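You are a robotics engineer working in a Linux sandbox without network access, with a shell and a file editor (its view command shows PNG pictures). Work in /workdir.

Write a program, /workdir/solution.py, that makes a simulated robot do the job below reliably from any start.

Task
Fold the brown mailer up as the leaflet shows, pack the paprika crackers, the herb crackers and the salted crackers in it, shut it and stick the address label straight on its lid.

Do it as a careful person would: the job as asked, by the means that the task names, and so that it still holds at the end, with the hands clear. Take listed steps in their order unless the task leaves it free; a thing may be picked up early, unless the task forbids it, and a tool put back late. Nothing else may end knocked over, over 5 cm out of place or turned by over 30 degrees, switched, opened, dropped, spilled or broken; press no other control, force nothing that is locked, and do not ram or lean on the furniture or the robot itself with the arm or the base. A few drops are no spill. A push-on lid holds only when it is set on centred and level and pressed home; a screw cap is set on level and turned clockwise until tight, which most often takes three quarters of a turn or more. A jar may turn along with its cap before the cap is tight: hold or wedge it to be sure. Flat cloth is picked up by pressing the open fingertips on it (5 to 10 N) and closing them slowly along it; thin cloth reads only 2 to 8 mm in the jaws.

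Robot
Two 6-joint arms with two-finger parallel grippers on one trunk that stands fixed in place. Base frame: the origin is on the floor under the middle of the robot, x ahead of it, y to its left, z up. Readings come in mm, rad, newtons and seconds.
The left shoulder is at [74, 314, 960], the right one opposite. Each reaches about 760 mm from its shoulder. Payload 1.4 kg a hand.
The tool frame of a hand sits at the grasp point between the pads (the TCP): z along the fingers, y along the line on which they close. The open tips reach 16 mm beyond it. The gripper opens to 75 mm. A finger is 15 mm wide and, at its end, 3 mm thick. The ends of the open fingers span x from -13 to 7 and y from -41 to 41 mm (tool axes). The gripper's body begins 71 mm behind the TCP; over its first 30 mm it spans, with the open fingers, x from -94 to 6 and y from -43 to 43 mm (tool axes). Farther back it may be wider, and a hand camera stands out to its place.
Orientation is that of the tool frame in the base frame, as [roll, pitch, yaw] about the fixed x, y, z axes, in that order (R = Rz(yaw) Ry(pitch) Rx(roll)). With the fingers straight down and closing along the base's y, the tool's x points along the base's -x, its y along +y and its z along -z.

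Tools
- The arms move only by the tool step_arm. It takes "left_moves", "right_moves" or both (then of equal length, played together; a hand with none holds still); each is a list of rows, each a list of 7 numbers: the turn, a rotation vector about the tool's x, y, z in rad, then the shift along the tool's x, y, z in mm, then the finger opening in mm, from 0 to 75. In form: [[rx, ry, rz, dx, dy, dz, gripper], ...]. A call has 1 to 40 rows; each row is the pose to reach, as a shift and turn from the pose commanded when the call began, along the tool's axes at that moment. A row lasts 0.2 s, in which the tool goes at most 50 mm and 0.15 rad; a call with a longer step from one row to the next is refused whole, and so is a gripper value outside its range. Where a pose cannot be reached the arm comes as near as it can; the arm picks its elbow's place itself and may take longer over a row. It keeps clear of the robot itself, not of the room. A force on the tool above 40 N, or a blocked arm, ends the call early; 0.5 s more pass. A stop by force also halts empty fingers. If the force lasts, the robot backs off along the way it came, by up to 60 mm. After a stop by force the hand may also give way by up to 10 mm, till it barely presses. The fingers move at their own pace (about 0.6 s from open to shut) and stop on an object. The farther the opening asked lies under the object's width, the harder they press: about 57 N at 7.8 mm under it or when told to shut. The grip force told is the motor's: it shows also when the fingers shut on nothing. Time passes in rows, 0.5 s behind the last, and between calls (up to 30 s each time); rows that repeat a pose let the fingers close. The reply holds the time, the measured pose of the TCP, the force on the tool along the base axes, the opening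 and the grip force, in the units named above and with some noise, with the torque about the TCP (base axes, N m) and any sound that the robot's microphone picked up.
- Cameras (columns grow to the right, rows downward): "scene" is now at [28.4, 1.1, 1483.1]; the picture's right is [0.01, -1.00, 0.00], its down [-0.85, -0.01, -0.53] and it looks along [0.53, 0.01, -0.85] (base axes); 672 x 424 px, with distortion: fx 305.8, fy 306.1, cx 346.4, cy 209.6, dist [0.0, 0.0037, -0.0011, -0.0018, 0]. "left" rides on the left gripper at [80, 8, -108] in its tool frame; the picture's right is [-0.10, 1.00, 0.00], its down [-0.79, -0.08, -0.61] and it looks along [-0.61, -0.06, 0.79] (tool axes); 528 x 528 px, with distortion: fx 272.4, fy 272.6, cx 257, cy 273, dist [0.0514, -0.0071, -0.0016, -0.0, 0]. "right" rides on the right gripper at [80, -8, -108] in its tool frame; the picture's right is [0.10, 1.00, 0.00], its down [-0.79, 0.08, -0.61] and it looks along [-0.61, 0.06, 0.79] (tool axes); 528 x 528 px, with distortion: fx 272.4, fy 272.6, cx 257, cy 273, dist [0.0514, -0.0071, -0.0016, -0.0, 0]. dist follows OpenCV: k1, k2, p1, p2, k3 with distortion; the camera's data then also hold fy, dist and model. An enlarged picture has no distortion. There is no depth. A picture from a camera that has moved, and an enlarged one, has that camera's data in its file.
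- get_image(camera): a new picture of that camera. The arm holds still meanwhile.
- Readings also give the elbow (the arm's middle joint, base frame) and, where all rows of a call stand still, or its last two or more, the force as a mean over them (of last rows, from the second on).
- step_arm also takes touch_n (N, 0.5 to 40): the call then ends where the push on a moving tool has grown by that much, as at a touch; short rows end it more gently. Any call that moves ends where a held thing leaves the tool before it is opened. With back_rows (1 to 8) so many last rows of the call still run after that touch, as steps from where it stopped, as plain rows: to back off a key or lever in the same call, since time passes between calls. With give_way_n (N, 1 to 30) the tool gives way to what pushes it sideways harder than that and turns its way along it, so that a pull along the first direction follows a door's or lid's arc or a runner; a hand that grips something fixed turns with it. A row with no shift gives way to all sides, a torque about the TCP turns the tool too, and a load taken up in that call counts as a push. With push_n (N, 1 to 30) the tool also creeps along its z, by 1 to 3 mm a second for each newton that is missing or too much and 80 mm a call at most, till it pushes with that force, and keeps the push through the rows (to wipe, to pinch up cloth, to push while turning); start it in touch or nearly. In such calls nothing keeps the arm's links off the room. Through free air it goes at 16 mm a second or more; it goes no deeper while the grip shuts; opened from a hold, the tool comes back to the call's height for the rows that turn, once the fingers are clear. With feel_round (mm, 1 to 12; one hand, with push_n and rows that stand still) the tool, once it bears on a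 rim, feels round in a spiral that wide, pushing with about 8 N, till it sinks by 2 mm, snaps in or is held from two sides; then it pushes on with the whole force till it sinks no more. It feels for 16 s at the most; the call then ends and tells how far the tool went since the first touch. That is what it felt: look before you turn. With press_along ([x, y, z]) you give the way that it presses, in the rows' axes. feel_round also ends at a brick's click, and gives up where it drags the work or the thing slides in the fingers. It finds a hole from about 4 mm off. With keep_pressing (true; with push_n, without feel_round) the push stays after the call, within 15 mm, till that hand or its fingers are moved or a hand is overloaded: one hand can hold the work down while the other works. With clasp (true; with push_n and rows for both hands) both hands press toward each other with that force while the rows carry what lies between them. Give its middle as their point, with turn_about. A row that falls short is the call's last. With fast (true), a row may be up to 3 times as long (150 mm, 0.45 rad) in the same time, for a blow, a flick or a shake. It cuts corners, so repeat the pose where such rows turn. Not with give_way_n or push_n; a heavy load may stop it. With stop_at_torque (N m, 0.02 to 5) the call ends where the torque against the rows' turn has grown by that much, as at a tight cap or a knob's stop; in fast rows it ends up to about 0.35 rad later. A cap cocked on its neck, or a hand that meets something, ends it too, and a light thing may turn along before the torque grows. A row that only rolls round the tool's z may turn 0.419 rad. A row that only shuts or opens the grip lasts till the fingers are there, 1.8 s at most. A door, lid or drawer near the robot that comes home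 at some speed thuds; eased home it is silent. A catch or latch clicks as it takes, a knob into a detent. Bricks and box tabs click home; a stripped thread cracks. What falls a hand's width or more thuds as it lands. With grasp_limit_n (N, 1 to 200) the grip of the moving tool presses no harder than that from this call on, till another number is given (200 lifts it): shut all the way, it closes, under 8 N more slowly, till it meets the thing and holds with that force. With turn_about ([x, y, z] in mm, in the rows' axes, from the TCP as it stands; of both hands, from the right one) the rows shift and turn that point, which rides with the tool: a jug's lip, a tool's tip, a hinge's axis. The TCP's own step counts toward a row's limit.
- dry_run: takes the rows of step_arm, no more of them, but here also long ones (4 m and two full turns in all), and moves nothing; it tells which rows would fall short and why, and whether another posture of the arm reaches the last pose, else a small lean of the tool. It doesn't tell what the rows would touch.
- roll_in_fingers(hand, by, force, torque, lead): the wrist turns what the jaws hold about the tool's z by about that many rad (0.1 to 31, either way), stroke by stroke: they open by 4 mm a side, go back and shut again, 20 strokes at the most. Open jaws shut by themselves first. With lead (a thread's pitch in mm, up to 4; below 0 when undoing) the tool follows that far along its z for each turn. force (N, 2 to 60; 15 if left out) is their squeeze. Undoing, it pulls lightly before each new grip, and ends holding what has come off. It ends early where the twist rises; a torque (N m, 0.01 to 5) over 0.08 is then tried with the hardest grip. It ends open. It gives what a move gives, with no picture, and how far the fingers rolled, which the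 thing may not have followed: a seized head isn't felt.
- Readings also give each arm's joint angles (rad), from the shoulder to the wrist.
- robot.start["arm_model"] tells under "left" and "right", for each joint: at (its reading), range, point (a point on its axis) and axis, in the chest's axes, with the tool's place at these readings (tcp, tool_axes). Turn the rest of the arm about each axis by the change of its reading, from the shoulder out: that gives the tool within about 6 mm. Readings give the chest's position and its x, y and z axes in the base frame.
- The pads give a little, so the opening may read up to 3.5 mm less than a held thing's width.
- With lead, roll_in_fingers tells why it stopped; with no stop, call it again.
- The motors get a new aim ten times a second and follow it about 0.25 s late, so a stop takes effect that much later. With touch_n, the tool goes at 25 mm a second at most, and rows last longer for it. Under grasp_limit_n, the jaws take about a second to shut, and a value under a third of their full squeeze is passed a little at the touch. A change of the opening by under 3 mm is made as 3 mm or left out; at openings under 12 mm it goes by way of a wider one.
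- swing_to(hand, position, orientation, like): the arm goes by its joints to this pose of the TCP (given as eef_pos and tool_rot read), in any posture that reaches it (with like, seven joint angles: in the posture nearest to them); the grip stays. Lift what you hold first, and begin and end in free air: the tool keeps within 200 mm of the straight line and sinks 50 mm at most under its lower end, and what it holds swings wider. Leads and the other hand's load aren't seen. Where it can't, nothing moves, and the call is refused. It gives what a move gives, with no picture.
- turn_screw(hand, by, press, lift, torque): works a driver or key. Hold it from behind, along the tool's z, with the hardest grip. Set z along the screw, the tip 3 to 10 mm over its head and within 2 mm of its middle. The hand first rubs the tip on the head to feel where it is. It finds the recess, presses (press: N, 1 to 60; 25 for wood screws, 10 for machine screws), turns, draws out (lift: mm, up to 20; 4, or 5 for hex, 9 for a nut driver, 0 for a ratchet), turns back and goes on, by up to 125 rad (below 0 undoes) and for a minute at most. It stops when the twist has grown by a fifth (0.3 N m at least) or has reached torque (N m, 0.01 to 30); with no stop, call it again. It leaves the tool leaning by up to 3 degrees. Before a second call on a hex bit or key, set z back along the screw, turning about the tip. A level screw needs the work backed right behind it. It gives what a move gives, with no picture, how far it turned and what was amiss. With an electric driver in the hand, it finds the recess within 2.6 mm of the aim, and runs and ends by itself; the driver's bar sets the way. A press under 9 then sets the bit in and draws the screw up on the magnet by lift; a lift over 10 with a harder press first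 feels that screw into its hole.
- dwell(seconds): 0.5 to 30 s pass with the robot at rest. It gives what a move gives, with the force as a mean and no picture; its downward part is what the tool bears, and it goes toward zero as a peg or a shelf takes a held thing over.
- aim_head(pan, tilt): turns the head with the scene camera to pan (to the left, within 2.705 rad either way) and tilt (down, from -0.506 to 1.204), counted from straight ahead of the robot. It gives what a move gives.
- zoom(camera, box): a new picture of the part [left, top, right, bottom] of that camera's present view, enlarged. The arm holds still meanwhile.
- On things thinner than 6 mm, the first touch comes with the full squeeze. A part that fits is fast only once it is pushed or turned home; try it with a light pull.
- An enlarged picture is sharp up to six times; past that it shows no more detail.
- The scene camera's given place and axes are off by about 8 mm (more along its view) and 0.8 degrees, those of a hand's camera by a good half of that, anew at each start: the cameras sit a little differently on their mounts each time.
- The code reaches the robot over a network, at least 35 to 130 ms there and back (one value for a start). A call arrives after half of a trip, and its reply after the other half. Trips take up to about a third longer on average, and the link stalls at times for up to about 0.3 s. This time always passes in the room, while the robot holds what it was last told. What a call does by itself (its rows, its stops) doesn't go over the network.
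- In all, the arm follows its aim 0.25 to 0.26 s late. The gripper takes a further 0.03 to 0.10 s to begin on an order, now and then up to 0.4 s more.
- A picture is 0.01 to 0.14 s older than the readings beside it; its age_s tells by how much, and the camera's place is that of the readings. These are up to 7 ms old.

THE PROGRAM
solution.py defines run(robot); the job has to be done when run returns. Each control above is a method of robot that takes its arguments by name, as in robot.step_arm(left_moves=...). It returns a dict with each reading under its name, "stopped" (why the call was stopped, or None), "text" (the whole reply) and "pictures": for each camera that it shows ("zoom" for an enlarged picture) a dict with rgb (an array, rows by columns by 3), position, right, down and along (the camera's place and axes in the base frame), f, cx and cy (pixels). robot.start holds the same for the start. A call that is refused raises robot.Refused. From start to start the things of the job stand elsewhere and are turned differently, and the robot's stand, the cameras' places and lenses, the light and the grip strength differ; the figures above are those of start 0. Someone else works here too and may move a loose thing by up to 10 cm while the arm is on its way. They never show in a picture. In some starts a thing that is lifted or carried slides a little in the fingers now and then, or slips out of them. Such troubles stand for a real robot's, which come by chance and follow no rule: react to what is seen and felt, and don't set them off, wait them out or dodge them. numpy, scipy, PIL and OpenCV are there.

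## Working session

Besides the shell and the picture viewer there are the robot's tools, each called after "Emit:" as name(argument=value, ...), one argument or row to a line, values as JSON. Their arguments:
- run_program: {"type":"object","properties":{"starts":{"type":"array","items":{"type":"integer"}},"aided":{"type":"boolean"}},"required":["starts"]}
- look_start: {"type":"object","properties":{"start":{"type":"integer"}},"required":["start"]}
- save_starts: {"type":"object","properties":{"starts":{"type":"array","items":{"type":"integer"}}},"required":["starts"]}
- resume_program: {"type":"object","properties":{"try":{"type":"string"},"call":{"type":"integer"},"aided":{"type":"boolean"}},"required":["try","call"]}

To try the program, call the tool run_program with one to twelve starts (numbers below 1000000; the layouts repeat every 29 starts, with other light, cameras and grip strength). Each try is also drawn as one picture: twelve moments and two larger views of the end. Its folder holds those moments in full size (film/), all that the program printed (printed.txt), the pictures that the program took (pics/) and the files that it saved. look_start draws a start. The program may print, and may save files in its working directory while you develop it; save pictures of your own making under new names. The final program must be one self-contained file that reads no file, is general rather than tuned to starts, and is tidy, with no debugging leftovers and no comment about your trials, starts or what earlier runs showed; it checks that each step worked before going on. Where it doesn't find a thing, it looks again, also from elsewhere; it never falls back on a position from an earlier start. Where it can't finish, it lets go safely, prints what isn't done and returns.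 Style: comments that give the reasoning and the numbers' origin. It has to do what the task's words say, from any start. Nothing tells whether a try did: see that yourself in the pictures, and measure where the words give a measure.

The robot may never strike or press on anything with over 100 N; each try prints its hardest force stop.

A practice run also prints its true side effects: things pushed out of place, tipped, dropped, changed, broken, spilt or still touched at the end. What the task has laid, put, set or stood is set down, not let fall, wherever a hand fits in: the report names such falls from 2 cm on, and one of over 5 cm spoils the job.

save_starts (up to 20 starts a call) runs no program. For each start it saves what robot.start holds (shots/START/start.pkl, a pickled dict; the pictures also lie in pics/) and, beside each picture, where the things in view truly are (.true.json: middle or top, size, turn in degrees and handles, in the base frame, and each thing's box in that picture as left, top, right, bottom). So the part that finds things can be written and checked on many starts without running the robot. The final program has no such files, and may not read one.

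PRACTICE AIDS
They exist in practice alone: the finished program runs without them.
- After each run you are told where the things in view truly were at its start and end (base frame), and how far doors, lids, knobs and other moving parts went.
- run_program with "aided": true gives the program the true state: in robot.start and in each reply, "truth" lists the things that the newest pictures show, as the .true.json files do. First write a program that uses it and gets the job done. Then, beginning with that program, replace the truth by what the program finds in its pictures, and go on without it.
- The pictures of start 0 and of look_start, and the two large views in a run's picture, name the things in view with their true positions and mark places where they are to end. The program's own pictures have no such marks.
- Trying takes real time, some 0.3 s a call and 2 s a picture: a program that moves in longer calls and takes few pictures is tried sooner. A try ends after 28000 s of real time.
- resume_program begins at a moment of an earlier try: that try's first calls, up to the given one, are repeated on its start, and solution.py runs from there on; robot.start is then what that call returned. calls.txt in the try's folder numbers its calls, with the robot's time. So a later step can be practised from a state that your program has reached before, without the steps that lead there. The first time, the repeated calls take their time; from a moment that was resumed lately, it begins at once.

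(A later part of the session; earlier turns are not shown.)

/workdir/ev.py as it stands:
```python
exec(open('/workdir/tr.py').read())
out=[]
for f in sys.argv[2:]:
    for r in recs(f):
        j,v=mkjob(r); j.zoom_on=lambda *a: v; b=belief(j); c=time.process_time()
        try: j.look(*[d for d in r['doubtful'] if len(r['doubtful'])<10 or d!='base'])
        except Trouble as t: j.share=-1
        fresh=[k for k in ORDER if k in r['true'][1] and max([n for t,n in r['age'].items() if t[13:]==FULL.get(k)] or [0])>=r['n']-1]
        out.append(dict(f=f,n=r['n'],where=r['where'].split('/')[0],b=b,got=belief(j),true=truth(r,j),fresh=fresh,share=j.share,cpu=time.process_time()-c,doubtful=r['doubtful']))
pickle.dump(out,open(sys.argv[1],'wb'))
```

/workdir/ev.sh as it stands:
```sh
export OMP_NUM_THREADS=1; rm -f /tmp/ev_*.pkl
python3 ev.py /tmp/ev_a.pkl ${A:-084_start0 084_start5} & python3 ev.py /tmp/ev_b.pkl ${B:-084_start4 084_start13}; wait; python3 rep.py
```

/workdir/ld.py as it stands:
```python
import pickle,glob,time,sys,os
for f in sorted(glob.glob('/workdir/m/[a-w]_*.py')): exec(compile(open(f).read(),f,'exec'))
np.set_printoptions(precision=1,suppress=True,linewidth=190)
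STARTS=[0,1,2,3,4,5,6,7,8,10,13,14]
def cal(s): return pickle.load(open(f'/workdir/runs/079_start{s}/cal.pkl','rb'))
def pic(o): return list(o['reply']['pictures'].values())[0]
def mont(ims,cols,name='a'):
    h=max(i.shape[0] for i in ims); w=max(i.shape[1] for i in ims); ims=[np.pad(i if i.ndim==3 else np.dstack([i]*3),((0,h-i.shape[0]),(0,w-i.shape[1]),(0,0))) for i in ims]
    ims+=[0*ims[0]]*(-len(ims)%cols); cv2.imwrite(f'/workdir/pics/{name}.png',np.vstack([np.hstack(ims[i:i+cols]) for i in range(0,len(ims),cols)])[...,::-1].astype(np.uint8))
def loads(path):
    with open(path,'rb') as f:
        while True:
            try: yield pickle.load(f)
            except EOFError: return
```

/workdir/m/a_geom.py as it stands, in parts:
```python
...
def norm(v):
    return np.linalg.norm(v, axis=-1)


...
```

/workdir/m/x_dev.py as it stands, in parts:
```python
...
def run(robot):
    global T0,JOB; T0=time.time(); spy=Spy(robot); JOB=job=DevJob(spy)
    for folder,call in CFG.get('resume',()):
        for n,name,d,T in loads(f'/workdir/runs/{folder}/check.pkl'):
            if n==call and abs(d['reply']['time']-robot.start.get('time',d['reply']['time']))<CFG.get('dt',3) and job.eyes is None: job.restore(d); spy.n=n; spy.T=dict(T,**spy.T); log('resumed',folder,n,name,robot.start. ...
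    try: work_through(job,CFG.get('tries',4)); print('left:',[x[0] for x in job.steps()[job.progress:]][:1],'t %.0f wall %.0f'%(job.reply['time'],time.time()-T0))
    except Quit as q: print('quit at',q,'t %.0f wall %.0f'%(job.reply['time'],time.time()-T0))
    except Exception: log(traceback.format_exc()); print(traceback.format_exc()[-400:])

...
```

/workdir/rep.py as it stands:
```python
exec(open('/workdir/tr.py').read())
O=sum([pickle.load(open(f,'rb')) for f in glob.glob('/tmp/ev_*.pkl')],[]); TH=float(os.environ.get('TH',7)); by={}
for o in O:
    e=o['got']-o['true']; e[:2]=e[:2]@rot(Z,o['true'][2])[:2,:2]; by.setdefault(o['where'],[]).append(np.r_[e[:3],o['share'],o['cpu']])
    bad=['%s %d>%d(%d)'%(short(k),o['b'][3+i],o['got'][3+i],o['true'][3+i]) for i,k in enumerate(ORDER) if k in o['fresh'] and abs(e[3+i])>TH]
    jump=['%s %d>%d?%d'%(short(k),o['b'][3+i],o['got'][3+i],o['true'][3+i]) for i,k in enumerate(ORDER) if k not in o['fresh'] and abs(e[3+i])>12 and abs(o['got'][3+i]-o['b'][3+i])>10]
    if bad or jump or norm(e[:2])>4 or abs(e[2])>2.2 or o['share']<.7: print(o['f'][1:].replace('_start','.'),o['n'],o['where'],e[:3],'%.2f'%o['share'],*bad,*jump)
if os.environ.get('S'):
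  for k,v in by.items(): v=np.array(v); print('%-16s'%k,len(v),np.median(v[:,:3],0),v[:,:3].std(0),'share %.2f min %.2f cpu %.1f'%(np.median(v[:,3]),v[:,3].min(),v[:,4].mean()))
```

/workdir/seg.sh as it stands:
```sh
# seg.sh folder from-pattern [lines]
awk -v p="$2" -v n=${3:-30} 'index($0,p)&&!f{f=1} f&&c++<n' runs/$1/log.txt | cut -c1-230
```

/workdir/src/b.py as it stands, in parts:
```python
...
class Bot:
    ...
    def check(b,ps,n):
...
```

```bash
cd /workdir; ps aux | grep fake.py | head -3; A="084_start1 084_start2 083_start0 083_start1 083_start4 083_start13" B="084_start3 084_start10 083_start2 083_start3 083_start5 083_start10" bash ev.sh; cat f1.txt | head -5
```

```text
agent    14601  0.0  0.0   7696  3252 ?        S    21:54   0:00 timeout 1500 python3 fake.py
agent    14759  0.0  0.0   4320  2676 ?        S    22:05   0:00 grep fake.py
Still running in the background as job /tmp/bash_jobs.1000/d095728a04cf (pid 14756).
```

```bash
cd /workdir; grep -h -o "STOP.*" runs/08[1-4]_start*/log.txt | sed 's/row [0-9]*//' | sort | uniq -c; bash seg.sh 084_start0 "===== fold the left ears" 16; python3 - <<'E'
from ld import *
for f in sorted(glob.glob('runs/08[34]_start*')):
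    C=list(loads(f+'/check.pkl')); T0=C[1][3]; seen={}
    for n,name,st,T in C[1:]:
        if name.startswith('pack cracker box 2'): break
        for k,t in T.items():
            if 'mailer' not in k and 'centre' in t:
                if k in seen and norm(np.subtract(t['centre'],seen[k]))>8 and not name.startswith('pack'): print(f,n,name,k,seen[k],t['centre'])
                seen[k]=t['centre']
E
```

```text
      1 STOP stopped in  (left hand): the arm was blocked; the commanded pose is now the measured
      1 STOP stopped in  (left hand): the arm was blocked; the commanded pose is now the measured 
      1 STOP stopped in  (left hand): the force on the tool passed its limit at 40 N (the readings
      1 STOP stopped in  (right hand): the arm was blocked; the commanded pose is now the measure
      1 STOP stopped in  (right hand): the arm was blocked; the commanded pose is now the measured
      2 STOP stopped in  (right hand): the force on the tool passed its limit at 40 N (the reading
      1 STOP stopped in  (right hand): the force on the tool passed its limit at 44 N (the reading
      3 STOP stopped in  (right hand): the held thing left the tool; the commanded pose is now th
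===== fold the left ears in call 63 t 130 wall 418 [466.9 -15.7  -9.9]
64 133s take_over/let_go x7 L(-62,90,71) e(-1,0,-1) F(0,-1,0) w30.1 F=70  
65 137s take_over/move x16 L(-134,386,339) e(-2,1,1) F(1,0,0) w30.1   
66 LOOK take_over/take_front place err [0. 0. 0.] F 85>70 unseen B L T lbe lo lt lw
67 140s take/move x12 R(-75,-70,74) e(-1,-1,-3) F(0,0,0) w44.4   
68 143s take_front/take x7 R(-69,-45,31) e(3,2,1) F(-1,0,1) w2.4 F=80 off(-4,3,0) tilt 1  
69 144s take_over/take_front x2 R(-59,-45,31) e(-1,0,0) F(-2,-2,0) w2.4 F=84 off(-2,4,0) tilt 0  
carry right [466.9 -15.7  -9.9] -> [420.  -35.7   0. ]
70 146s carry/carry x6 R(-59,-45,31) e(4,1,2) F(1,0,0) w2.4 off(4,4,0) tilt 1  
71 148s fold_ears/bear x6 R(-59,-45,31) e(-2,-2,-2) F(0,2,8) w2.4 off(0,2,0) tilt 0  
72 LOOK _run_code/fold_ears place err [-0.   1.9  0.1]  unseen T lbe lo lt li lw
73 152s push_ear/move x10 L(88,173,55) e(0,1,-4) F(-1,0,0) w0.0 off(-1,0,0) tilt 0  
74 157s fold_ears/push_ear x24 L(50,62,28) e(12,13,-3) F(0,4,1) w0.0 F=87 B=63 lbe=52 off(-17,-16,-2) tilt 0  
75 159s fold_ears/push_ear x7 L(37,146,67) e(0,1,-1) F(1,0,0) w0.0 lbe=24 off(-19,-15,0) tilt 0  
76 LOOK _run_code/fold_ears place err [-19. -15.   0.] lbe 76>24 unseen B L T lfe ri rw
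77 166s push_ear/move x17 L(-83,173,59) e(-1,0,0) F(0,0,0) w0.0 lfe=0 off(0,0,0) tilt 0  
runs/083_start13 160 fold the right ears in herb crackers [523.0, 241.0, 753.0] [521.0, 250.0, 753.0]
runs/083_start13 160 fold the right ears in salted crackers [598.0, 237.0, 753.0] [596.0, 249.0, 753.0]
runs/083_start13 204 roll the right side over order tray [523.0, 241.0, 746.0] [521.0, 250.0, 746.0]
```

```bash
cd /workdir; cat /tmp/bash_jobs.1000/d095728a04cf/stdout | tail -70 | cut -c1-170; pgrep -af "fake.py|ev.py"
```

```text
agent    14601  0.0  0.0   7696  3252 ?        S    21:54   0:00 timeout 1500 python3 fake.py
agent    14759  0.0  0.0   4320  2676 ?        S    22:05   0:00 grep fake.py
```

```bash
cd /workdir; ls; wc -l m/*.py; cat mk.sh; ps aux | grep -E "python|ev.sh" | grep -v grep | head; cat f1.txt | tail -30
```

```text
cache
cache.py
cal1.py
cal2.py
calout.pkl
cals.pkl
dbg.py
dump.py
ed.py
ev.py
ev.sh
f1.txt
f2.txt
fake.py
fake2.py
fixes.pkl
id1.py
id2.py
id3.py
kin.py
ld.py
lg.sh
log.txt
m
m_081
m_083
m_084
mk.sh
mont.py
ov.py
pics
pr.py
rect.py
rep.py
runs
s1.py
s10.py
s11.py
s12.py
s13.py
s2.py
s3.py
s4.py
s5.py
s6.py
s7.py
s8.py
s9.py
seg.sh
sh.sh
shots
solution.py
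src
start0
t1.py
t10.py
t11.py
t12.py
t13.py
t14.py
t14b.py
t15.py
t2.py
t3.py
t4.py
t5.py
t6.py
t7.py
t8.py
t9.py
tr.py
vw.py
   225 m/a_geom.py
    99 m/b_mailer.py
   354 m/c_motion.py
   166 m/d_vision.py
   176 m/e_calib.py
   133 m/f_plan.py
   255 m/g_walls.py
   247 m/h_sides.py
   314 m/i_pack.py
   199 m/j_track.py
   245 m/k_job.py
    29 m/x_collect.py
   127 m/x_dev.py
  2569 total
# usage: bash mk.sh "dict(...)"  -> dev build; no argument -> final build
cd /workdir
if [ -z "$1" ]; then cat m/[a-w]_*.py > solution.py; else (cat m/[a-w]_*.py; echo "CFG=$1"; cat m/x_dev.py) > solution.py; fi
python3 -c "exec(open('solution.py').read())" && wc -l solution.py
agent    14761  0.0  0.1   5408  4192 ?        S    22:05   0:00 bash ev.sh
  stick label on  47s+ 2 feeder@peel_label=-2 limit@stick_label=-6
  total 575 s + cpu 36
== layout 13 (455, -81, -6) edge 335 label (481, -458, -88)
  raise back wall  59s+ 1 [61 r:feeder=11@17] ->(430,-71,25)
  raise front wall  30s+ 1 ->(410,-81,10) ->(440,-81,-30)
  fold left ears i  31s+ 3 ->(410,-111,0)
  fold right ears   41s+ 3 ->(400,-81,0)
  raise side wall   19s+ 2 ->(430,-81,-20)
  raise side wall   32s+ 1 ->(430,-181,-20)
  roll side wall 1  52s+ 3 [1190 l:j3=-0.15@17/51 r:j3=-0.02@4/51] ->(430,-61,10)
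  pack crack box 1  30s+ 2 ->(420,-41,0)
  pack crack box 3   8s+ 0 PULL
  fold lid's flaps  92s+ 3 ->(430,-31,0)
  stick label on  48s+ 3 feeder@peel_label=-3 limit@stick_label=-3
  total 573 s + cpu 31
== layout 14 (468, 118, 5) edge 335 label (422, -237, -91)
  raise back wall  59s+ 2 ->(430,108,-15) limit@push_out=-3
  raise front wall  30s+ 1 ->(410,98,-10) ->(440,68,30)
  fold right ears   30s+ 4 ->(420,88,0)
  fold left ears i  44s+ 4 ->(490,38,35)
  raise side wall   19s+ 2 [176 r:feeder=3@6] ->(490,68,35)
  raise side wall   33s+ 1 ->(440,188,20)
  roll side wall 1  52s+ 3 [1806 l:j3=-0.05@4/51 r:j3=-0.15@17/51 r:feeder=-11@22] ->(420,148,-10)
  roll side wall 2  51s+ 3 ->(430,168,-10)
  pack crack box 3   8s+ 0 PULL
  pack crack box 3   9s+ 0 PULL
  pack crack box 3   9s+ 0 PULL
  fold lid's flaps  94s+ 4 [248 l:j5=0.06@66/82 r:j3=0.19@67/82 r:feeder=13@51] ->(420,58,5)
  stick label on  47s+ 3 feeder@peel_label=-1 limit@stick_label=-5
  total 585 s + cpu 38
```

```bash
cd /workdir; cat m/a_geom.py m/b_mailer.py
```

```text
"""Fold the brown mailer, pack the three cracker boxes, shut it and label it.

The arms are soft and their readings are a few degrees off, so the program first
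calibrates both arms and all cameras against the flat blank, whose shape it knows.
From then on it follows the mailer by fitting a folding model to enlarged scene
pictures, and gives every move in the mailer's own frame. Creased card springs back
by about half of its furthest fold, so most creases are bent well past their goal.

Units are mm, newtons and degrees; joint angles are in rad.
"""
from collections import namedtuple
from functools import partial

import cv2
import numpy as np
from scipy.optimize import least_squares
from scipy.sparse.csgraph import dijkstra
from scipy.spatial.transform import Rotation


class Trouble(Exception):
    """A step did not work out; the hands let go and it may be tried again."""


# ------------------------------------------------------------------ geometry

X, Y, Z = np.eye(3)
SIDE = {'left': 1, 'right': -1}
DOWN = np.diag([-1.0, 1.0, -1.0])  # fingers down, closing along y, camera toward the robot


def other(hand):
    return 'left' if hand == 'right' else 'right'


def sin(deg):
    return np.sin(np.radians(deg))


def cos(deg):
    return np.cos(np.radians(deg))


def norm(v):
    return np.linalg.norm(v, axis=-1)


def unit(v):
    v = np.asarray(v, float)
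    return v / norm(v)[..., None]


def transposed(R):
    return np.swapaxes(R, -1, -2)


def exp_rot(v):
    """Matrices of rotation vectors (rad)."""
    v = np.asarray(v, float)
    return Rotation.from_rotvec(v.reshape(-1, 3)).as_matrix().reshape(v.shape[:-1] + (3, 3))


def log_rot(R):
    """Rotation vectors (rad) of matrices."""
    return Rotation.from_matrix(R.reshape(-1, 3, 3)).as_rotvec().reshape(R.shape[:-1])


def rot(axis, deg):
    return exp_rot(unit(axis) * np.radians(deg)[..., None])


def frame(z, y):
    """Tool axes with the fingers along z, closing as nearly along y as they can."""
    z = unit(z)
    x = unit(np.cross(y, z))
    return np.stack([x, np.cross(z, x), z], -1)


def apply(R, v):
    return (R @ v[..., None])[..., 0]


def leaning(toward, tilt, spin):
    """Fingers down, spun about the vertical, the hand then leant over toward an azimuth."""
    return rot(Z, toward) @ rot(Y, tilt) @ rot(Z, spin - toward) @ DOWN


def grid(*values):
    """All combinations of the values, one a row."""
    return np.stack(np.meshgrid(*values), -1).reshape(-1, len(values)).astype(float)


def newton_step(misses, size, scale, firm=0):
    """One Gauss-Newton step on `misses`, which takes a batch of steps. Misses far beyond `scale` count
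    for little, but for the last `firm` ones. Returns the step, the misses left, and the normal matrix."""
    batch = misses(np.vstack([np.zeros(size), 0.01 * np.eye(size)]))
    slopes, step = (batch[1:] - batch[0]).T / 0.01, np.zeros(size)
    scale = np.r_[np.full(len(slopes) - firm, scale), np.full(firm, np.inf)]
    for _ in range(6):
        weighted = slopes.T / (1 + ((batch[0] + slopes @ step) / scale) ** 2)
        step = -np.linalg.solve(weighted @ slopes, weighted @ batch[0])
    return step, batch[0] + slopes @ step, weighted @ slopes


# A block is an obstacle: its middle, its axes and its half sizes.
Block = namedtuple('Block', 'centre axes half')


def block_gap(points, block):
    """Signed distance from points to a block."""
    d = np.abs((points - block.centre) @ block.axes) - block.half
    return norm(np.maximum(d, 0)) + np.minimum(d.max(-1), 0)


# ------------------------------------------------------------------ the arms

# Link sizes and joint ranges are those of robot.start["arm_model"]. The joints are
# counted alike on both sides: yaw, shoulder, elbow, wrist pitch, wrist yaw, roll.
# The program's own tool point is the middle between the fingertips, 16 mm past the TCP.
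TIP = 16.0
UPPER_ARM, FOREARM, WRIST, HAND = 264.0, np.array([245.0, 0, 60]), 74.0, np.array([44.0, 0, 166.3 + TIP])
AHEAD = np.array([[0, 0, 1.0], [0, 1, 0], [-1, 0, 0]])
LOWEST = np.array([-2.5, -1.54, -1.535, -1.536, -1.536, -2.06])
HIGHEST = np.array([2.5, 2.06, 1.48, 1.536, 1.536, 2.06])
TRUNK = Block(np.array([0, 0, 500.0]), np.eye(3), np.array([166, 700, 360.0]))  # the arms refuse to enter it


def shoulder(side):
    return np.array([60, 300.0 * side, 960])


def forward(side, q):
    """Fingertip point, tool axes, and a point and an axis of each joint."""
    q = np.asarray(q, float)
    R0 = exp_rot(Z * q[..., 0:1])
    R1 = R0 @ exp_rot(Y * q[..., 1:2])
    R2 = R1 @ exp_rot(Y * q[..., 2:3])
    R3 = R2 @ exp_rot(Y * q[..., 3:4])
    R = R3 @ exp_rot(Z * q[..., 4:5]) @ exp_rot(X * q[..., 5:6]) @ AHEAD
    p1 = shoulder(side) + 20 * R0[..., 0]
    p2 = p1 + UPPER_ARM * R1[..., 2]
    p3 = p2 + R2 @ FOREARM
    p4 = p3 + WRIST * R3[..., 0]
    points = np.stack([p1 - 20 * R0[..., 0], p1, p2, p3, p4, p4], -2)
    axes = np.stack([R0[..., 2], R0[..., 1], R0[..., 1], R0[..., 1], R3[..., 2], R[..., 2]], -2)
    return p4 + R @ HAND, R, points, axes


def inverse(side, P, R):
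    """Joint angles for a fingertip pose, and how far (rad) they stay from the nearest limit."""
    W = P - R @ HAND - shoulder(side)
    yaw = np.arctan2(W[..., 1], W[..., 0])
    L = exp_rot(-Z * yaw[..., None]) @ R
    pitch = (np.arctan2(-L[..., 2, 2], L[..., 0, 2]) + 1.8) % (2 * np.pi) - 1.8
    swing = np.arcsin(np.clip(L[..., 1, 2], -1, 1))
    T = exp_rot(-Z * swing[..., None]) @ exp_rot(-Y * pitch[..., None]) @ L
    out = np.hypot(W[..., 0], W[..., 1]) - 20 - WRIST * np.cos(pitch)
    up = W[..., 2] + WRIST * np.sin(pitch)
    fore = norm(FOREARM)
    stretch = (out ** 2 + up ** 2 - UPPER_ARM ** 2 - fore ** 2) / (2 * UPPER_ARM * fore)
    bend = np.arccos(np.clip(stretch, -1, 1))
    lift = np.arctan2(out, up) - np.arctan2(fore * np.sin(bend), UPPER_ARM + fore * np.cos(bend))
    elbow = bend - np.arctan2(FOREARM[0], FOREARM[2])
    q = np.stack([yaw, lift, elbow, pitch - lift - elbow, swing, np.arctan2(T[..., 2, 1], T[..., 1, 1])], -1)
    room = np.minimum(q - LOWEST, HIGHEST - q).min(-1)
    return q, np.minimum(room, np.minimum(bend - 0.3, (0.98 - stretch) * 5))  # a straight elbow is a limit too


def robot_joints(side, q):
    """The seven angles by which the robot itself names this posture."""
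    return [-side * q[0], q[1], 0.0, q[2] + np.pi / 2, q[3], np.pi / 2 + side * q[4], -side * q[5]]


def weight_torque(side, q):
    """Torque (N m) of the arm's own weight on each joint, from rough link masses."""
    P, R, points, axes = forward(side, q)
    middles = np.concatenate([(points[..., 1:4, :] + points[..., 2:5, :]) / 2, points[..., 4:5, :],
                              (P + R @ [-44, 0, -101])[..., None, :]], -2)
    borne = np.triu(np.ones((6, 5)), -1) * [1.5, 1.0, 0.45, 0.4, 0.7]
    lever = borne @ middles - borne.sum(1)[:, None] * points
    return (np.cross(lever, -9.81e-3 * Z) * axes).sum(-1)


# The hand as points and balls (x, y, z, radius) from the fingertips, measured in the scene
# camera's pictures. A finger is a wedge that widens toward -x; its y counts from the pad.
FINGER = np.array([(7, 0, z, 0) for z in np.linspace(0, -71, 6)]
                  + [(-6, 0, 0, 0), (-25, 0, -24, 0), (-47, 0, -46, 0), (-68, 0, -64, 0), (-94, 0, -73, 0),
                     (7, 3, 0, 0), (-6, 3, 0, 0), (7, 4.5, -15, 0), (-15, 4.5, -12, 0), (7, 6.5, -30, 0),
                     (-30, 6.5, -30, 0), (7, 15, -51, 0), (-52, 15, -51, 0)]
                  + [(x, 25, -72, 0) for x in np.linspace(7, -94, 5)], float)
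PALM = np.array([(x, y, -95, 9) for x in (-86, -65, -44, -23, -2) for y in (-37, -12, 12, 37)]
                + [(-44, 0, z, 30) for z in (-126, -151, -176, -201)]
                + [(x, 0, -136, 8) for x in (0, 20, 40, 60)] + [(80, 0, -128, 14)], float)
RADII = np.r_[np.zeros(2 * len(FINGER)), PALM[:, 3], 33, 33, 34, 34, [40] * 5]
FEW = np.r_[0, 5, 10, 20, 23, len(FINGER) + np.array([0, 5, 10, 20, 23]), 2 * len(FINGER):len(RADII)]
NEAR_TIP = np.r_[np.tile(norm(FINGER[:, :3]) < 35, 2), np.zeros(len(RADII) - 2 * len(FINGER), bool)]


def arm_balls(side, q, opening):
    """Middles of the balls (see RADII) that make up fingers, palm, wrist and forearm."""
    P, R, points, axes = forward(side, q)
    finger = FINGER[:, :3] + Y * np.asarray(opening)[..., None, None] / 2
    palm = np.broadcast_to(PALM[:, :3], finger.shape[:-2] + (len(PALM), 3))
    hand = P[..., None, :] + np.concatenate([finger, finger * [1, -1, 1], palm], -2) @ transposed(R)
    elbow, bend, wrist = (points[..., k, :] for k in (2, 3, 4))
    arm = ([wrist + axes[..., 4, :] * k for k in (47, 70)] + [bend, (bend + wrist) / 2]
           + [bend + (elbow - bend) * k for k in (0.12, 0.3, 0.5, 0.7, 1)])
    return np.concatenate([hand, np.stack(arm, -2)], -2)


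def hand_gap(P, R, opening, points):
    """Rough distance from a hand to the nearest of some points; each part is cut out by planes."""
    local = ((points - P[..., None, :]) @ R).astype(np.float32)
    x, y, z = local[..., 0], np.abs(local[..., 1]), local[..., 2]
    out = y - opening / 2
    parts = [(-out, z, -46 - z, x - 7, (-x - 6) * 0.746 + z * 0.665, (out - 3) * 0.98 + z * 0.2),  # finger's end
             (-out, z + 46, -87 - z, x - 7, -x - 95, (-x - 47) * 0.5 + (z + 46) * 0.867, out - 25,
              (out - 13) * 0.9 + (z + 46) * 0.43),  # finger's root
             (x - 7, -x - 95, y - 46, z + 87, -104 - z),  # rail
             (np.hypot(x + 44, y) - 30, z + 104, -215 - z),  # motor
             (np.abs(x - 80) - 15, y - 22, np.abs(z + 124) - 16),  # camera
             (x - 70, -x - 15, y - 9, np.abs(z + 136) - 8)]  # its stem
    return np.min([np.maximum.reduce(part) for part in parts], 0).min(-1)


# ------------------------------------------------------------------ the mailer

# The mailer's frame: origin on the table under the middle of the base, x toward the lid,
# y to the left. All sizes were measured in pictures of the flat blank.
CARD = 2.8  # thickness; the creases lie in the card's middle plane
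WALL_X, SIDE_Y, LID_X, TUCK_X = 56.5, 98.2, 114.5, 223.7  # where the main creases run on the blank

# A panel hangs on its parent by a crease through `crease`, and lies in direction `away` from it.
Panel = namedtuple('Panel', 'parent crease away outline')


def rectangle(x0, x1, y0, y1):
    return [(x0, y0), (x1, y0), (x1, y1), (x0, y1)]


def with_mirror(half):
    return half + [(x, -y) for x, y in half[::-1] if y]


def make_panels():
    panels = {
        'base': Panel(None, None, None, rectangle(-WALL_X, WALL_X, -SIDE_Y, SIDE_Y)),
        'front': Panel('base', (-WALL_X, 0), (-1, 0), with_mirror(
            [(-WALL_X, 95.5), (-114, 95.5), (-114, 10.5), (-108.6, 9), (-104.9, 5.2), (-103.5, 0)])),
        'back': Panel('base', (WALL_X, 0), (1, 0), rectangle(WALL_X, LID_X, -95.5, 95.5)),
        'lid': Panel('back', (LID_X, 0), (1, 0), rectangle(LID_X, TUCK_X, -87.7, 87.7)),
        'tuck': Panel('lid', (TUCK_X, 0), (1, 0), with_mirror(
            [(TUCK_X, -82.2), (254.5, -82.2), (262.5, -80.6), (269.3, -76), (273.9, -69.2), (275.5, -61)]))}
    ear = [(59.3, 94.8), (112, 94.8), (110.3, 123.4), (96.3, 147.7), (62.8, 147.7), (59.3, 144.5)]
    inner = [(-53.5, 163), (53.5, 163), (50.8, 219.6), (40.5, 219.6), (38.5, 222.5), (20, 222.5), (18, 219.6),
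             (-18, 219.6), (-20, 222.5), (-38.5, 222.5), (-40.5, 219.6), (-50.8, 219.6)]
    wing = [(117, 86), (217.2, 86), (200.3, 136.1), (163.5, 136.1), (147.8, 126.4), (131.3, 113.3), (123.5, 105),
            (117, 96)]
    for hand, s in SIDE.items():
        for name, parent, crease, outline, flip in (
                ('front ear', 'front', 94.8, ear, -1), ('back ear', 'back', 94.8, ear, 1),
                ('outer', 'base', SIDE_Y, rectangle(-58, 58, SIDE_Y, 156.3), 1),
                ('top', hand + ' outer', 156.3, rectangle(-54, 54, 156.3, 163), 1),
                ('inner', hand + ' top', 163, inner, 1), ('wing', 'lid', 86, wing, 1)):
            panels[f'{hand} {name}'] = Panel(parent, (0, s * crease), (0, s),
                                             [(flip * x, s * y) for x, y in outline][::flip * s])
    return panels


PANELS = make_panels()  # outlines run anticlockwise
BLANK = np.array(with_mirror([
    (-103.5, 0), (-104.9, 5.2), (-108.6, 9), (-114, 10.5), (-114, 95.5), (-112, 96), (-110.3, 123.4),
    (-96.3, 147.7), (-62.8, 147.7), (-59.3, 144.5), (-58, 144.5), (-58, 157.3), (-53.5, 157.3), (-50.8, 219.6),
    (-40.5, 219.6), (-38.5, 222.5), (-20, 222.5), (-18, 219.6), (18, 219.6), (20, 222.5), (38.5, 222.5),
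    (40.5, 219.6), (50.8, 219.6), (53.5, 157.3), (58, 157.3), (58, 144.5), (59.3, 144.5), (62.8, 147.7),
    (96.3, 147.7), (110.3, 123.4), (112, 96), (117, 96), (119.5, 99), (123.5, 105), (131.3, 113.3),
    (147.8, 126.4), (163.5, 136.1), (200.3, 136.1), (217.2, 87.7), (223.7, 87.7), (223.7, 82.2), (254.5, 82.2),
    (262.5, 80.6), (269.3, 76), (273.9, 69.2), (275.5, 61)]))[::-1]


def folded(angles):
    """For each panel the turn and shift that take its flat points (x, y, 0) to the mailer's frame."""
    tipped = rot(Y, angles.get('base', 0.0))  # the base's own angle tips it up about the back crease
    poses = {'base': (tipped, np.array([WALL_X, 0, CARD / 2]) - WALL_X * tipped[..., 0])}
    for name, panel in PANELS.items():
        if panel.parent:
            R, t = poses[panel.parent]
            crease = np.array([*panel.crease, 0.0])
            turn = rot([panel.away[1], -panel.away[0], 0], angles.get(name, 0.0))
            poses[name] = R @ turn, t + apply(R, crease - turn @ crease)
    return poses


def edge_points(outline, step):
    """Points along the longer edges of an outline, clear of its corners, with their outward normals."""
    points, normals = [], []
    outline = np.asarray(outline, float)
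    for a, b in zip(outline, np.roll(outline, -1, 0)):
        length = norm(b - a)
        if length >= 7:
            count, along = max(1, int((length - 4) / step)), (b - a) / length
            points += [[*(a + along * (2 + (length - 4) * (k + 0.5) / count)), 0] for k in range(count)]
            normals += [[along[1], -along[0], 0]] * count
    return np.array(points), np.array(normals)


def cover(outline):
    """Points on and in an outline, dense enough that no finger passes between them."""
    outline = np.array(outline, np.float32)
    low, high = outline.min(0), outline.max(0)
    rim = [np.linspace(a, b, int(norm(b - a) / 7) + 1, endpoint=False)
           for a, b in zip(outline, np.roll(outline, -1, 0))]
    inside = [(x, y) for x in np.arange(low[0] + 7, high[0] - 3, 14) for y in np.arange(low[1] + 7, high[1] - 3, 14)
              if cv2.pointPolygonTest(outline, (float(x), float(y)), False) > 0]
    return np.pad(np.vstack(rim + inside), ((0, 0), (0, 1)))


COVER = {name: cover(panel.outline) for name, panel in PANELS.items()}


def card_points(angles, skip=()):
    return np.vstack([COVER[name] @ R.T + t for name, (R, t) in folded(angles).items() if name not in skip])
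```

```bash
cd /workdir; cat m/c_motion.py
```

```text
# ------------------------------------------------------------------ moving

# A waypoint: fingertip point, tool axes, opening, and the force (N) and moment (N m) that
# the hand is to put on the card, all in the mailer's frame. None keeps what was before.
At = namedtuple('At', 'P R opening load')
# One row of a move: the joints to command, the true joints they lead to, the opening,
# on which side of its friction each joint sits (-1 to 1), and the load.
Row = namedtuple('Row', 'command q opening drag load')

# Friction stops each joint this far short of its command, and the motors act as springs
# (N m per rad); both come from comparing commands with readings.
FRICTION = np.radians([0.12, 0.71, 0.45, 0.33, 0.41, 0.28])
BACKLASH = np.radians([0.11, 0.03, 0, 0, 0, 0.03])  # by this the true joint trails its reading as well
STIFFNESS = np.array([80.0, 80, 80, 10, 10, 10])
NO_LOAD = np.zeros(6)


def at(P=None, R=None, opening=None, force=(0, 0, 0), moment=(0, 0, 0)):
    return At(None if P is None else np.asarray(P, float), R, opening, np.r_[force, moment].astype(float))


def loaded(way, force=(0, 0, 0), moment=(0, 0, 0)):
    return at(*way[:3], force, moment)


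def opened(way, opening):
    return way._replace(opening=opening)


def filled(way, last):
    return At(*(old if new is None else new for old, new in zip(last, way)))


def turned(way, R, about):
    return way._replace(P=about + R @ (way.P - about), R=R @ way.R)


def shifted(way, by):
    return way._replace(P=way.P + by)


def drawn_back(way, by, opening=None):
    return at(way.P - by * way.R[:, 2], way.R, way.opening if opening is None else opening)


def pressing(P, newtons):
    """Bear down on P in small steps; a sudden load would trip the force stop."""
    return [at(P, force=-f * Z) for f in np.linspace(0, newtons, int(newtons / 2.5) + 2)]


def read_joints(side, P, R):
    return inverse(side, np.asarray(P) + TIP * R[:, 2], R)[0]


def park_joints(side):
    """High, and out of the scene camera's view of the table."""
    return np.radians([8 * side, -5, 0, 58, 12 * side, 0])


def tcp_poses(side, q):
    P, R, _, _ = forward(side, q)
    return P - TIP * R[..., 2], R


def joint_steps(side, q0, q1):
    """Joint angles from q0 to q1 in as few rows as step_arm's limits (50 mm, 0.15 rad) allow."""
    count = 1
    while True:
        q = np.linspace(q0, q1, count + 1)
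        P, R = tcp_poses(side, q)
        over = max(norm(np.diff(P, axis=0)).max() / 48, norm(log_rot(transposed(R[:-1]) @ R[1:])).max() / 0.145,
                   np.abs(q[1] - q[0]).max() / 0.25)
        if over <= 1:
            return q[1:]
        count = max(count + 1, int(count * over))


class Arm:
    def __init__(self, side):
        self.side = side
        self.offset, self.sag, self.shift, self.tilt = np.zeros(6), np.zeros(6), np.zeros(3), np.eye(3)  # calibrated
        self.row = None  # the last row played
        self.burden = 0.0  # radius of what the hand carries
        self.lost = False  # a stop has reset the robot's command, so it is known only roughly

    def error(self, q):
        """True joint angles less those read."""
        return self.offset + self.sag * weight_torque(self.side, q)

    def to_room(self, points):
        """The arm's foot sits a little off its stated place."""
        return (points - shoulder(self.side)) @ self.tilt.T + shoulder(self.side) + self.shift

    def pose(self, q):
        P, R, _, _ = forward(self.side, q)
        return self.to_room(P), self.tilt @ R

    def balls(self, q, opening):
        return self.to_room(arm_balls(self.side, q, opening))

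    def solve(self, P, R):
        foot = shoulder(self.side)
        return inverse(self.side, (P - self.shift - foot) @ self.tilt + foot, self.tilt.T @ R)

    def rest_at(self, command, opening):
        self.row = Row(command, command + self.error(command), opening, np.zeros(6), NO_LOAD)

    def deflection(self, q, wrench):
        """How far the joints give way while the fingertips put this force and moment on something."""
        P, _, points, axes = forward(self.side, q)
        torque = apply(np.cross(axes, P[..., None, :] - points), wrench[..., :3]) / 1000 + apply(axes, wrench[..., 3:])
        return torque / STIFFNESS

    def rows_to(self, last, q, opening, drag, load=NO_LOAD, wrench=NO_LOAD):
        """Rows that end truly at q; the command leads by friction and by the wrench's deflection."""
        lead = (FRICTION + BACKLASH) * drag + self.deflection(q, wrench) - self.error(q)
        command = np.clip(q + lead, LOWEST + 0.005, HIGHEST - 0.005)
        return [Row(c, q, opening, drag, load) for c in joint_steps(self.side, last.command, command)]

    def joints_for(self, P, R):
        """Inverse kinematics that, at a joint's limit, keeps the point and gives up a little of the turn."""
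        q, room = self.solve(P, R)
        if room < 0.07:
            def miss(joints):
                there, axes = self.pose(joints)
                return np.r_[there - P, 30 * log_rot(axes @ R.T)]
            low, high = LOWEST + [0, 0, 0.5, 0, 0, 0] + 0.06, HIGHEST - 0.06
            fit = least_squares(miss, np.clip(q, low + 1e-3, high - 1e-3), bounds=(low, high), max_nfev=15)
            if norm(fit.fun[:3]) > 4 or norm(fit.fun[3:]) > 30 * np.radians(14):
                raise Trouble('a pose is out of reach')
            q = fit.x
        return q


class Hands:
    """Both arms, moved in the frame of the mailer, and the room that they have to keep clear of."""

    def __init__(self, robot):
        self.robot, self.reply = robot, robot.start
        self.arms = {hand: Arm(side) for hand, side in SIDE.items()}
        for hand, arm in self.arms.items():
            arm.rest_at(self.reading(hand), self.width(hand))
        self.table_z, self.edge_x = TABLE_Z, 0.0
        self.things = {}  # obstacles, as blocks
        self.angles = dict.fromkeys(PANELS, 0.0)
        self.place = np.zeros(3)  # x, y and turn of the mailer
        self.holds = dict.fromkeys(SIDE)  # the panel that each hand grips
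        self.heard = ''
        self.margin = 0.0  # extra distance to keep from the trunk

    @property
    def origin(self):
        return np.array([*self.place[:2], self.table_z])

    @property
    def axes(self):
        return rot(Z, self.place[2])

    @property
    def edge_line(self):
        """A point of the table's edge and its direction, in the mailer's frame."""
        return self.axes[0] * (self.edge_x - self.place[0]), self.axes[1]

    def card(self):
        return card_points(self.angles)

    def reading(self, hand):
        R = Rotation.from_euler('xyz', self.reply[hand + '_tool_rot']).as_matrix()
        return read_joints(SIDE[hand], self.reply[hand + '_eef_pos'], R)

    def width(self, hand):
        return self.reply[hand + '_grip_width']

    def aim(self, hand):
        """The waypoint that the hand was last sent to, without its load."""
        arm = self.arms[hand]
        return self.waypoint(hand, arm.row.q, arm.row.opening)

    def waypoint(self, hand, q, opening):
        P, R = self.arms[hand].pose(q)
        return at(self.axes.T @ (P - self.origin), self.axes.T @ R, opening)

    def joints_for(self, hand, way):
        return self.arms[hand].joints_for(self.origin + self.axes @ way.P, self.axes @ way.R)

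    def rows_along(self, hand, ways, step, turn):
        arm = self.arms[hand]
        rows, last = [arm.row], self.aim(hand)._replace(load=arm.row.load)
        for way in ways:
            way = filled(way, last)
            twist = log_rot(last.R.T @ way.R)
            count = int(np.ceil(max(1, norm(way.P - last.P) / step, norm(twist) / turn,
                                    norm(way.load[:3] - last.load[:3]) / 5)))
            for k in np.arange(1, count + 1) / count:
                q = self.joints_for(hand, at(last.P + k * (way.P - last.P), last.R @ exp_rot(k * twist)))
                drag = np.clip(rows[-1].drag + (q - rows[-1].q) / np.radians(0.08), -1, 1)
                load = last.load + k * (way.load - last.load)
                rows += arm.rows_to(rows[-1], q, way.opening, drag, load, (load.reshape(2, 3) @ self.axes.T).ravel())
            last = way
        return rows[1:]

    def go(self, ways, step=35, turn=0.11, **options):
        """Straight lines through each hand's waypoints, at most `step` mm and `turn` rad a row."""
        self.play({hand: self.rows_along(hand, way, step, turn) for hand, way in ways.items()}, **options)

    def play(self, rows, **options):
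        count = max(len(r) for r in rows.values())
        rows = {hand: r + r[-1:] * (count - len(r)) for hand, r in rows.items()}
        for start in range(0, count, 40):
            part = {hand: r[start:start + 40] for hand, r in rows.items()}
            for _ in range(4):
                part = self.send(part, options)
                if not part:
                    break
            else:
                raise Trouble('the move keeps being stopped')

    def send(self, rows, options):
        """One call of step_arm; returns the rows still to play if a harmless stop cut it short."""
        moves = {}
        for hand, part in rows.items():
            P, R = tcp_poses(SIDE[hand], np.array([row.command for row in [self.arms[hand].row] + part]))
            moves[hand + '_moves'] = np.c_[log_rot(R[0].T @ R[1:]), (P[1:] - P[0]) @ R[0],
                                           np.clip([row.opening for row in part], 0, 75)].tolist()
        began = self.reply['time']
        try:
            self.reply = self.robot.step_arm(**moves, **options)
        except self.robot.Refused as refusal:
            raise Trouble(f'a move was refused: {refusal}')
        self.heard += ' '.join(line for line in self.reply['text'].split('\n') if line.startswith('heard'))
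        stop = self.reply['stopped']
        if not stop and any('out of reach' in key for key in self.reply):
            self.margin += 8  # the robot guards its trunk more widely than was thought
            stop = 'a pose is out of reach'
        if not stop:
            for hand, part in rows.items():
                self.arms[hand].row = part[-1]
            return None
        # Any stop resets both hands' commands to where they are. Find the row it came in.
        miss = sum(norm(np.array([row.q for row in part]) - self.true_joints(hand)) for hand, part in rows.items())
        done = int(np.argmin(miss[:max(1, int((self.reply['time'] - began) / 0.2))]))
        for hand, arm in self.arms.items():
            was = rows[hand][done] if hand in rows else arm.row
            arm.rest_at(self.reading(hand), was.opening)
            arm.lost = True
            rows[hand] = rows[hand][done:] if hand in rows else [was] * (len(miss) - done)
        # Card that slides between open fingers is taken for a lost load; that is harmless.
        if 'left the tool' not in stop or any(self.arms[hand].burden for hand in rows):
            raise Trouble(f'the arm was stopped: {stop}')
        for hand, arm in self.arms.items():
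            lead_in = joint_steps(arm.side, arm.row.command, rows[hand][0].command)
            rows[hand] = [rows[hand][0]._replace(command=c) for c in lead_in] + rows[hand][1:]
        count = min(40, max(len(r) for r in rows.values()))
        return {hand: (r + r[-1:] * count)[:count] for hand, r in rows.items()}

    def carry(self, hand, place, way=None):
        """Slide the mailer to a new place, by the hand that holds it at this waypoint."""
        way, steps = way or self.aim(hand), np.linspace(self.place - place, 0, 4)[1:]
        self.place = np.array(place)
        self.go({hand: [shifted(turned(way, rot(Z, turn), 0), [x, y, 0] @ self.axes) for x, y, turn in steps]}, 15, 0.05)

    def true_joints(self, hand):
        q = self.reading(hand)
        return q + self.arms[hand].error(q)

    def swing(self, hand, command):
        """An absolute move; after it the robot's command is known exactly again."""
        arm = self.arms[hand]
        P, R = tcp_poses(arm.side, command)
        self.reply = self.robot.swing_to(hand=hand, position=P.tolist(), like=robot_joints(arm.side, command),
                                         orientation=Rotation.from_matrix(R).as_euler('xyz').tolist())
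        arm.rest_at(command, arm.row.opening)
        arm.lost = False

    def room_gap(self, balls, table=True):
        """Least distance from arm balls to trunk, things and table (which the fingertips may touch)."""
        gaps = [block_gap(balls, TRUNK) - self.margin] + [block_gap(balls, block) for block in self.things.values()]
        if table:
            top = Block(np.array([self.edge_x + 400, 0, self.table_z - 40]), np.eye(3), np.array([400, 900, 43]))
            gaps.append(np.where(NEAR_TIP, 99, block_gap(balls, top)))
        return (np.min(gaps, 0) - RADII).min(-1)

    def clearance(self, hand, q, opening, card):
        """Least distance from an arm in postures q to the room, the other arm and points of the card."""
        arm, second = self.arms[hand], self.arms[other(hand)]
        balls, card = arm.balls(q, opening), card @ self.axes.T + self.origin
        forearm = (norm(balls[..., -9:, None, :] - card[::5]).min(-1) - RADII[-9:]).min(-1)
        P, R = arm.pose(q)
        gaps = [self.room_gap(balls), arms_gap(balls, second.balls(second.row.q, second.row.opening)),
                hand_gap(P, R, opening, card), forearm]
        if arm.burden:
            gaps.append(norm(P[..., None, :] - card).min(-1) - arm.burden)
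        return np.min(gaps, 0)

    def find_way(self, hand, goal, opening):
        """Postures that lead to the goal: straight if that is clear, else over a few nearby ones."""
        side, start, card = SIDE[hand], self.arms[hand].row.q, self.card()
        along = np.linspace(0, 1, 14)[:, None]
        direct = self.clearance(hand, start + along * (goal - start), opening, card)
        if direct[1:-1].min() >= min(25, direct[0], direct[-1]) and direct[3:-3].min() > 15:
            return [goal]
        nodes = [start, goal, park_joints(side)]
        for q in (start, goal):
            P, R, _, _ = forward(side, q)
            near = [50 * Z, -60 * R[:, 2], 120 * Z - 30 * R[:, 2], 60 * Z + 70 * side * Y, 90 * Z - 70 * X,
                    200 * Z - 60 * X]
            joints, room = inverse(side, P + np.array(near), R)
            nodes += list(joints[room > 0.07])
        nodes = np.array(nodes)
        cost = np.zeros((len(nodes), len(nodes)))
        for i, j in zip(*np.triu_indices(len(nodes), 1)):
            q = nodes[i] + along * (nodes[j] - nodes[i])
            gap = self.clearance(hand, q, opening, card[::2])
            length = norm(np.diff(forward(side, q)[0], axis=0)).sum() + 60 * np.abs(nodes[j] - nodes[i]).max()
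            cost[i, j] = 20 + length * (1 + np.mean(np.maximum(0, 25 - gap) ** 2) / 15 + 50 * (gap[1:-1].min() < 3))
        onward = dijkstra(cost, directed=False, indices=1, return_predecessors=True)[1]
        way = [onward[0]]
        while way[-1] != 1:
            way.append(onward[way[-1]])
        return nodes[way]

    def transit_rows(self, hand, way):
        arm = self.arms[hand]
        goal = park_joints(arm.side) if way is None else self.joints_for(hand, way)
        opening = arm.row.opening if way is None or way.opening is None else way.opening
        rows = [arm.row]
        postures = self.find_way(hand, goal, max(opening, arm.row.opening))
        for k, q in enumerate(postures):
            rows += arm.rows_to(rows[-1], q, opening if k >= len(postures) - 2 else arm.row.opening,
                                np.sign(q - rows[-1].q))
        return rows[1:]

    def move(self, hand, way=None):
        """Bring a hand through free air to a waypoint, or with none to its parking place."""
        arm = self.arms[hand]
        self.play({hand: self.transit_rows(hand, way)})
        if arm.lost:
            try:
                self.swing(hand, arm.row.command)
            except self.robot.Refused:
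                pass  # the next transit tries again

    def park(self):
        for hand, arm in self.arms.items():
            if arm.lost or np.abs(arm.row.q - park_joints(arm.side)).max() > 0.1:
                self.move(hand)


def arms_gap(one, two):
    """Distance between two arms, less 10 mm for the corners that their balls leave out."""
    gaps = norm(one[..., FEW, None, :] - two[..., None, FEW, :]) - RADII[FEW, None] - RADII[FEW]
    return gaps.min((-1, -2)) - 10
```

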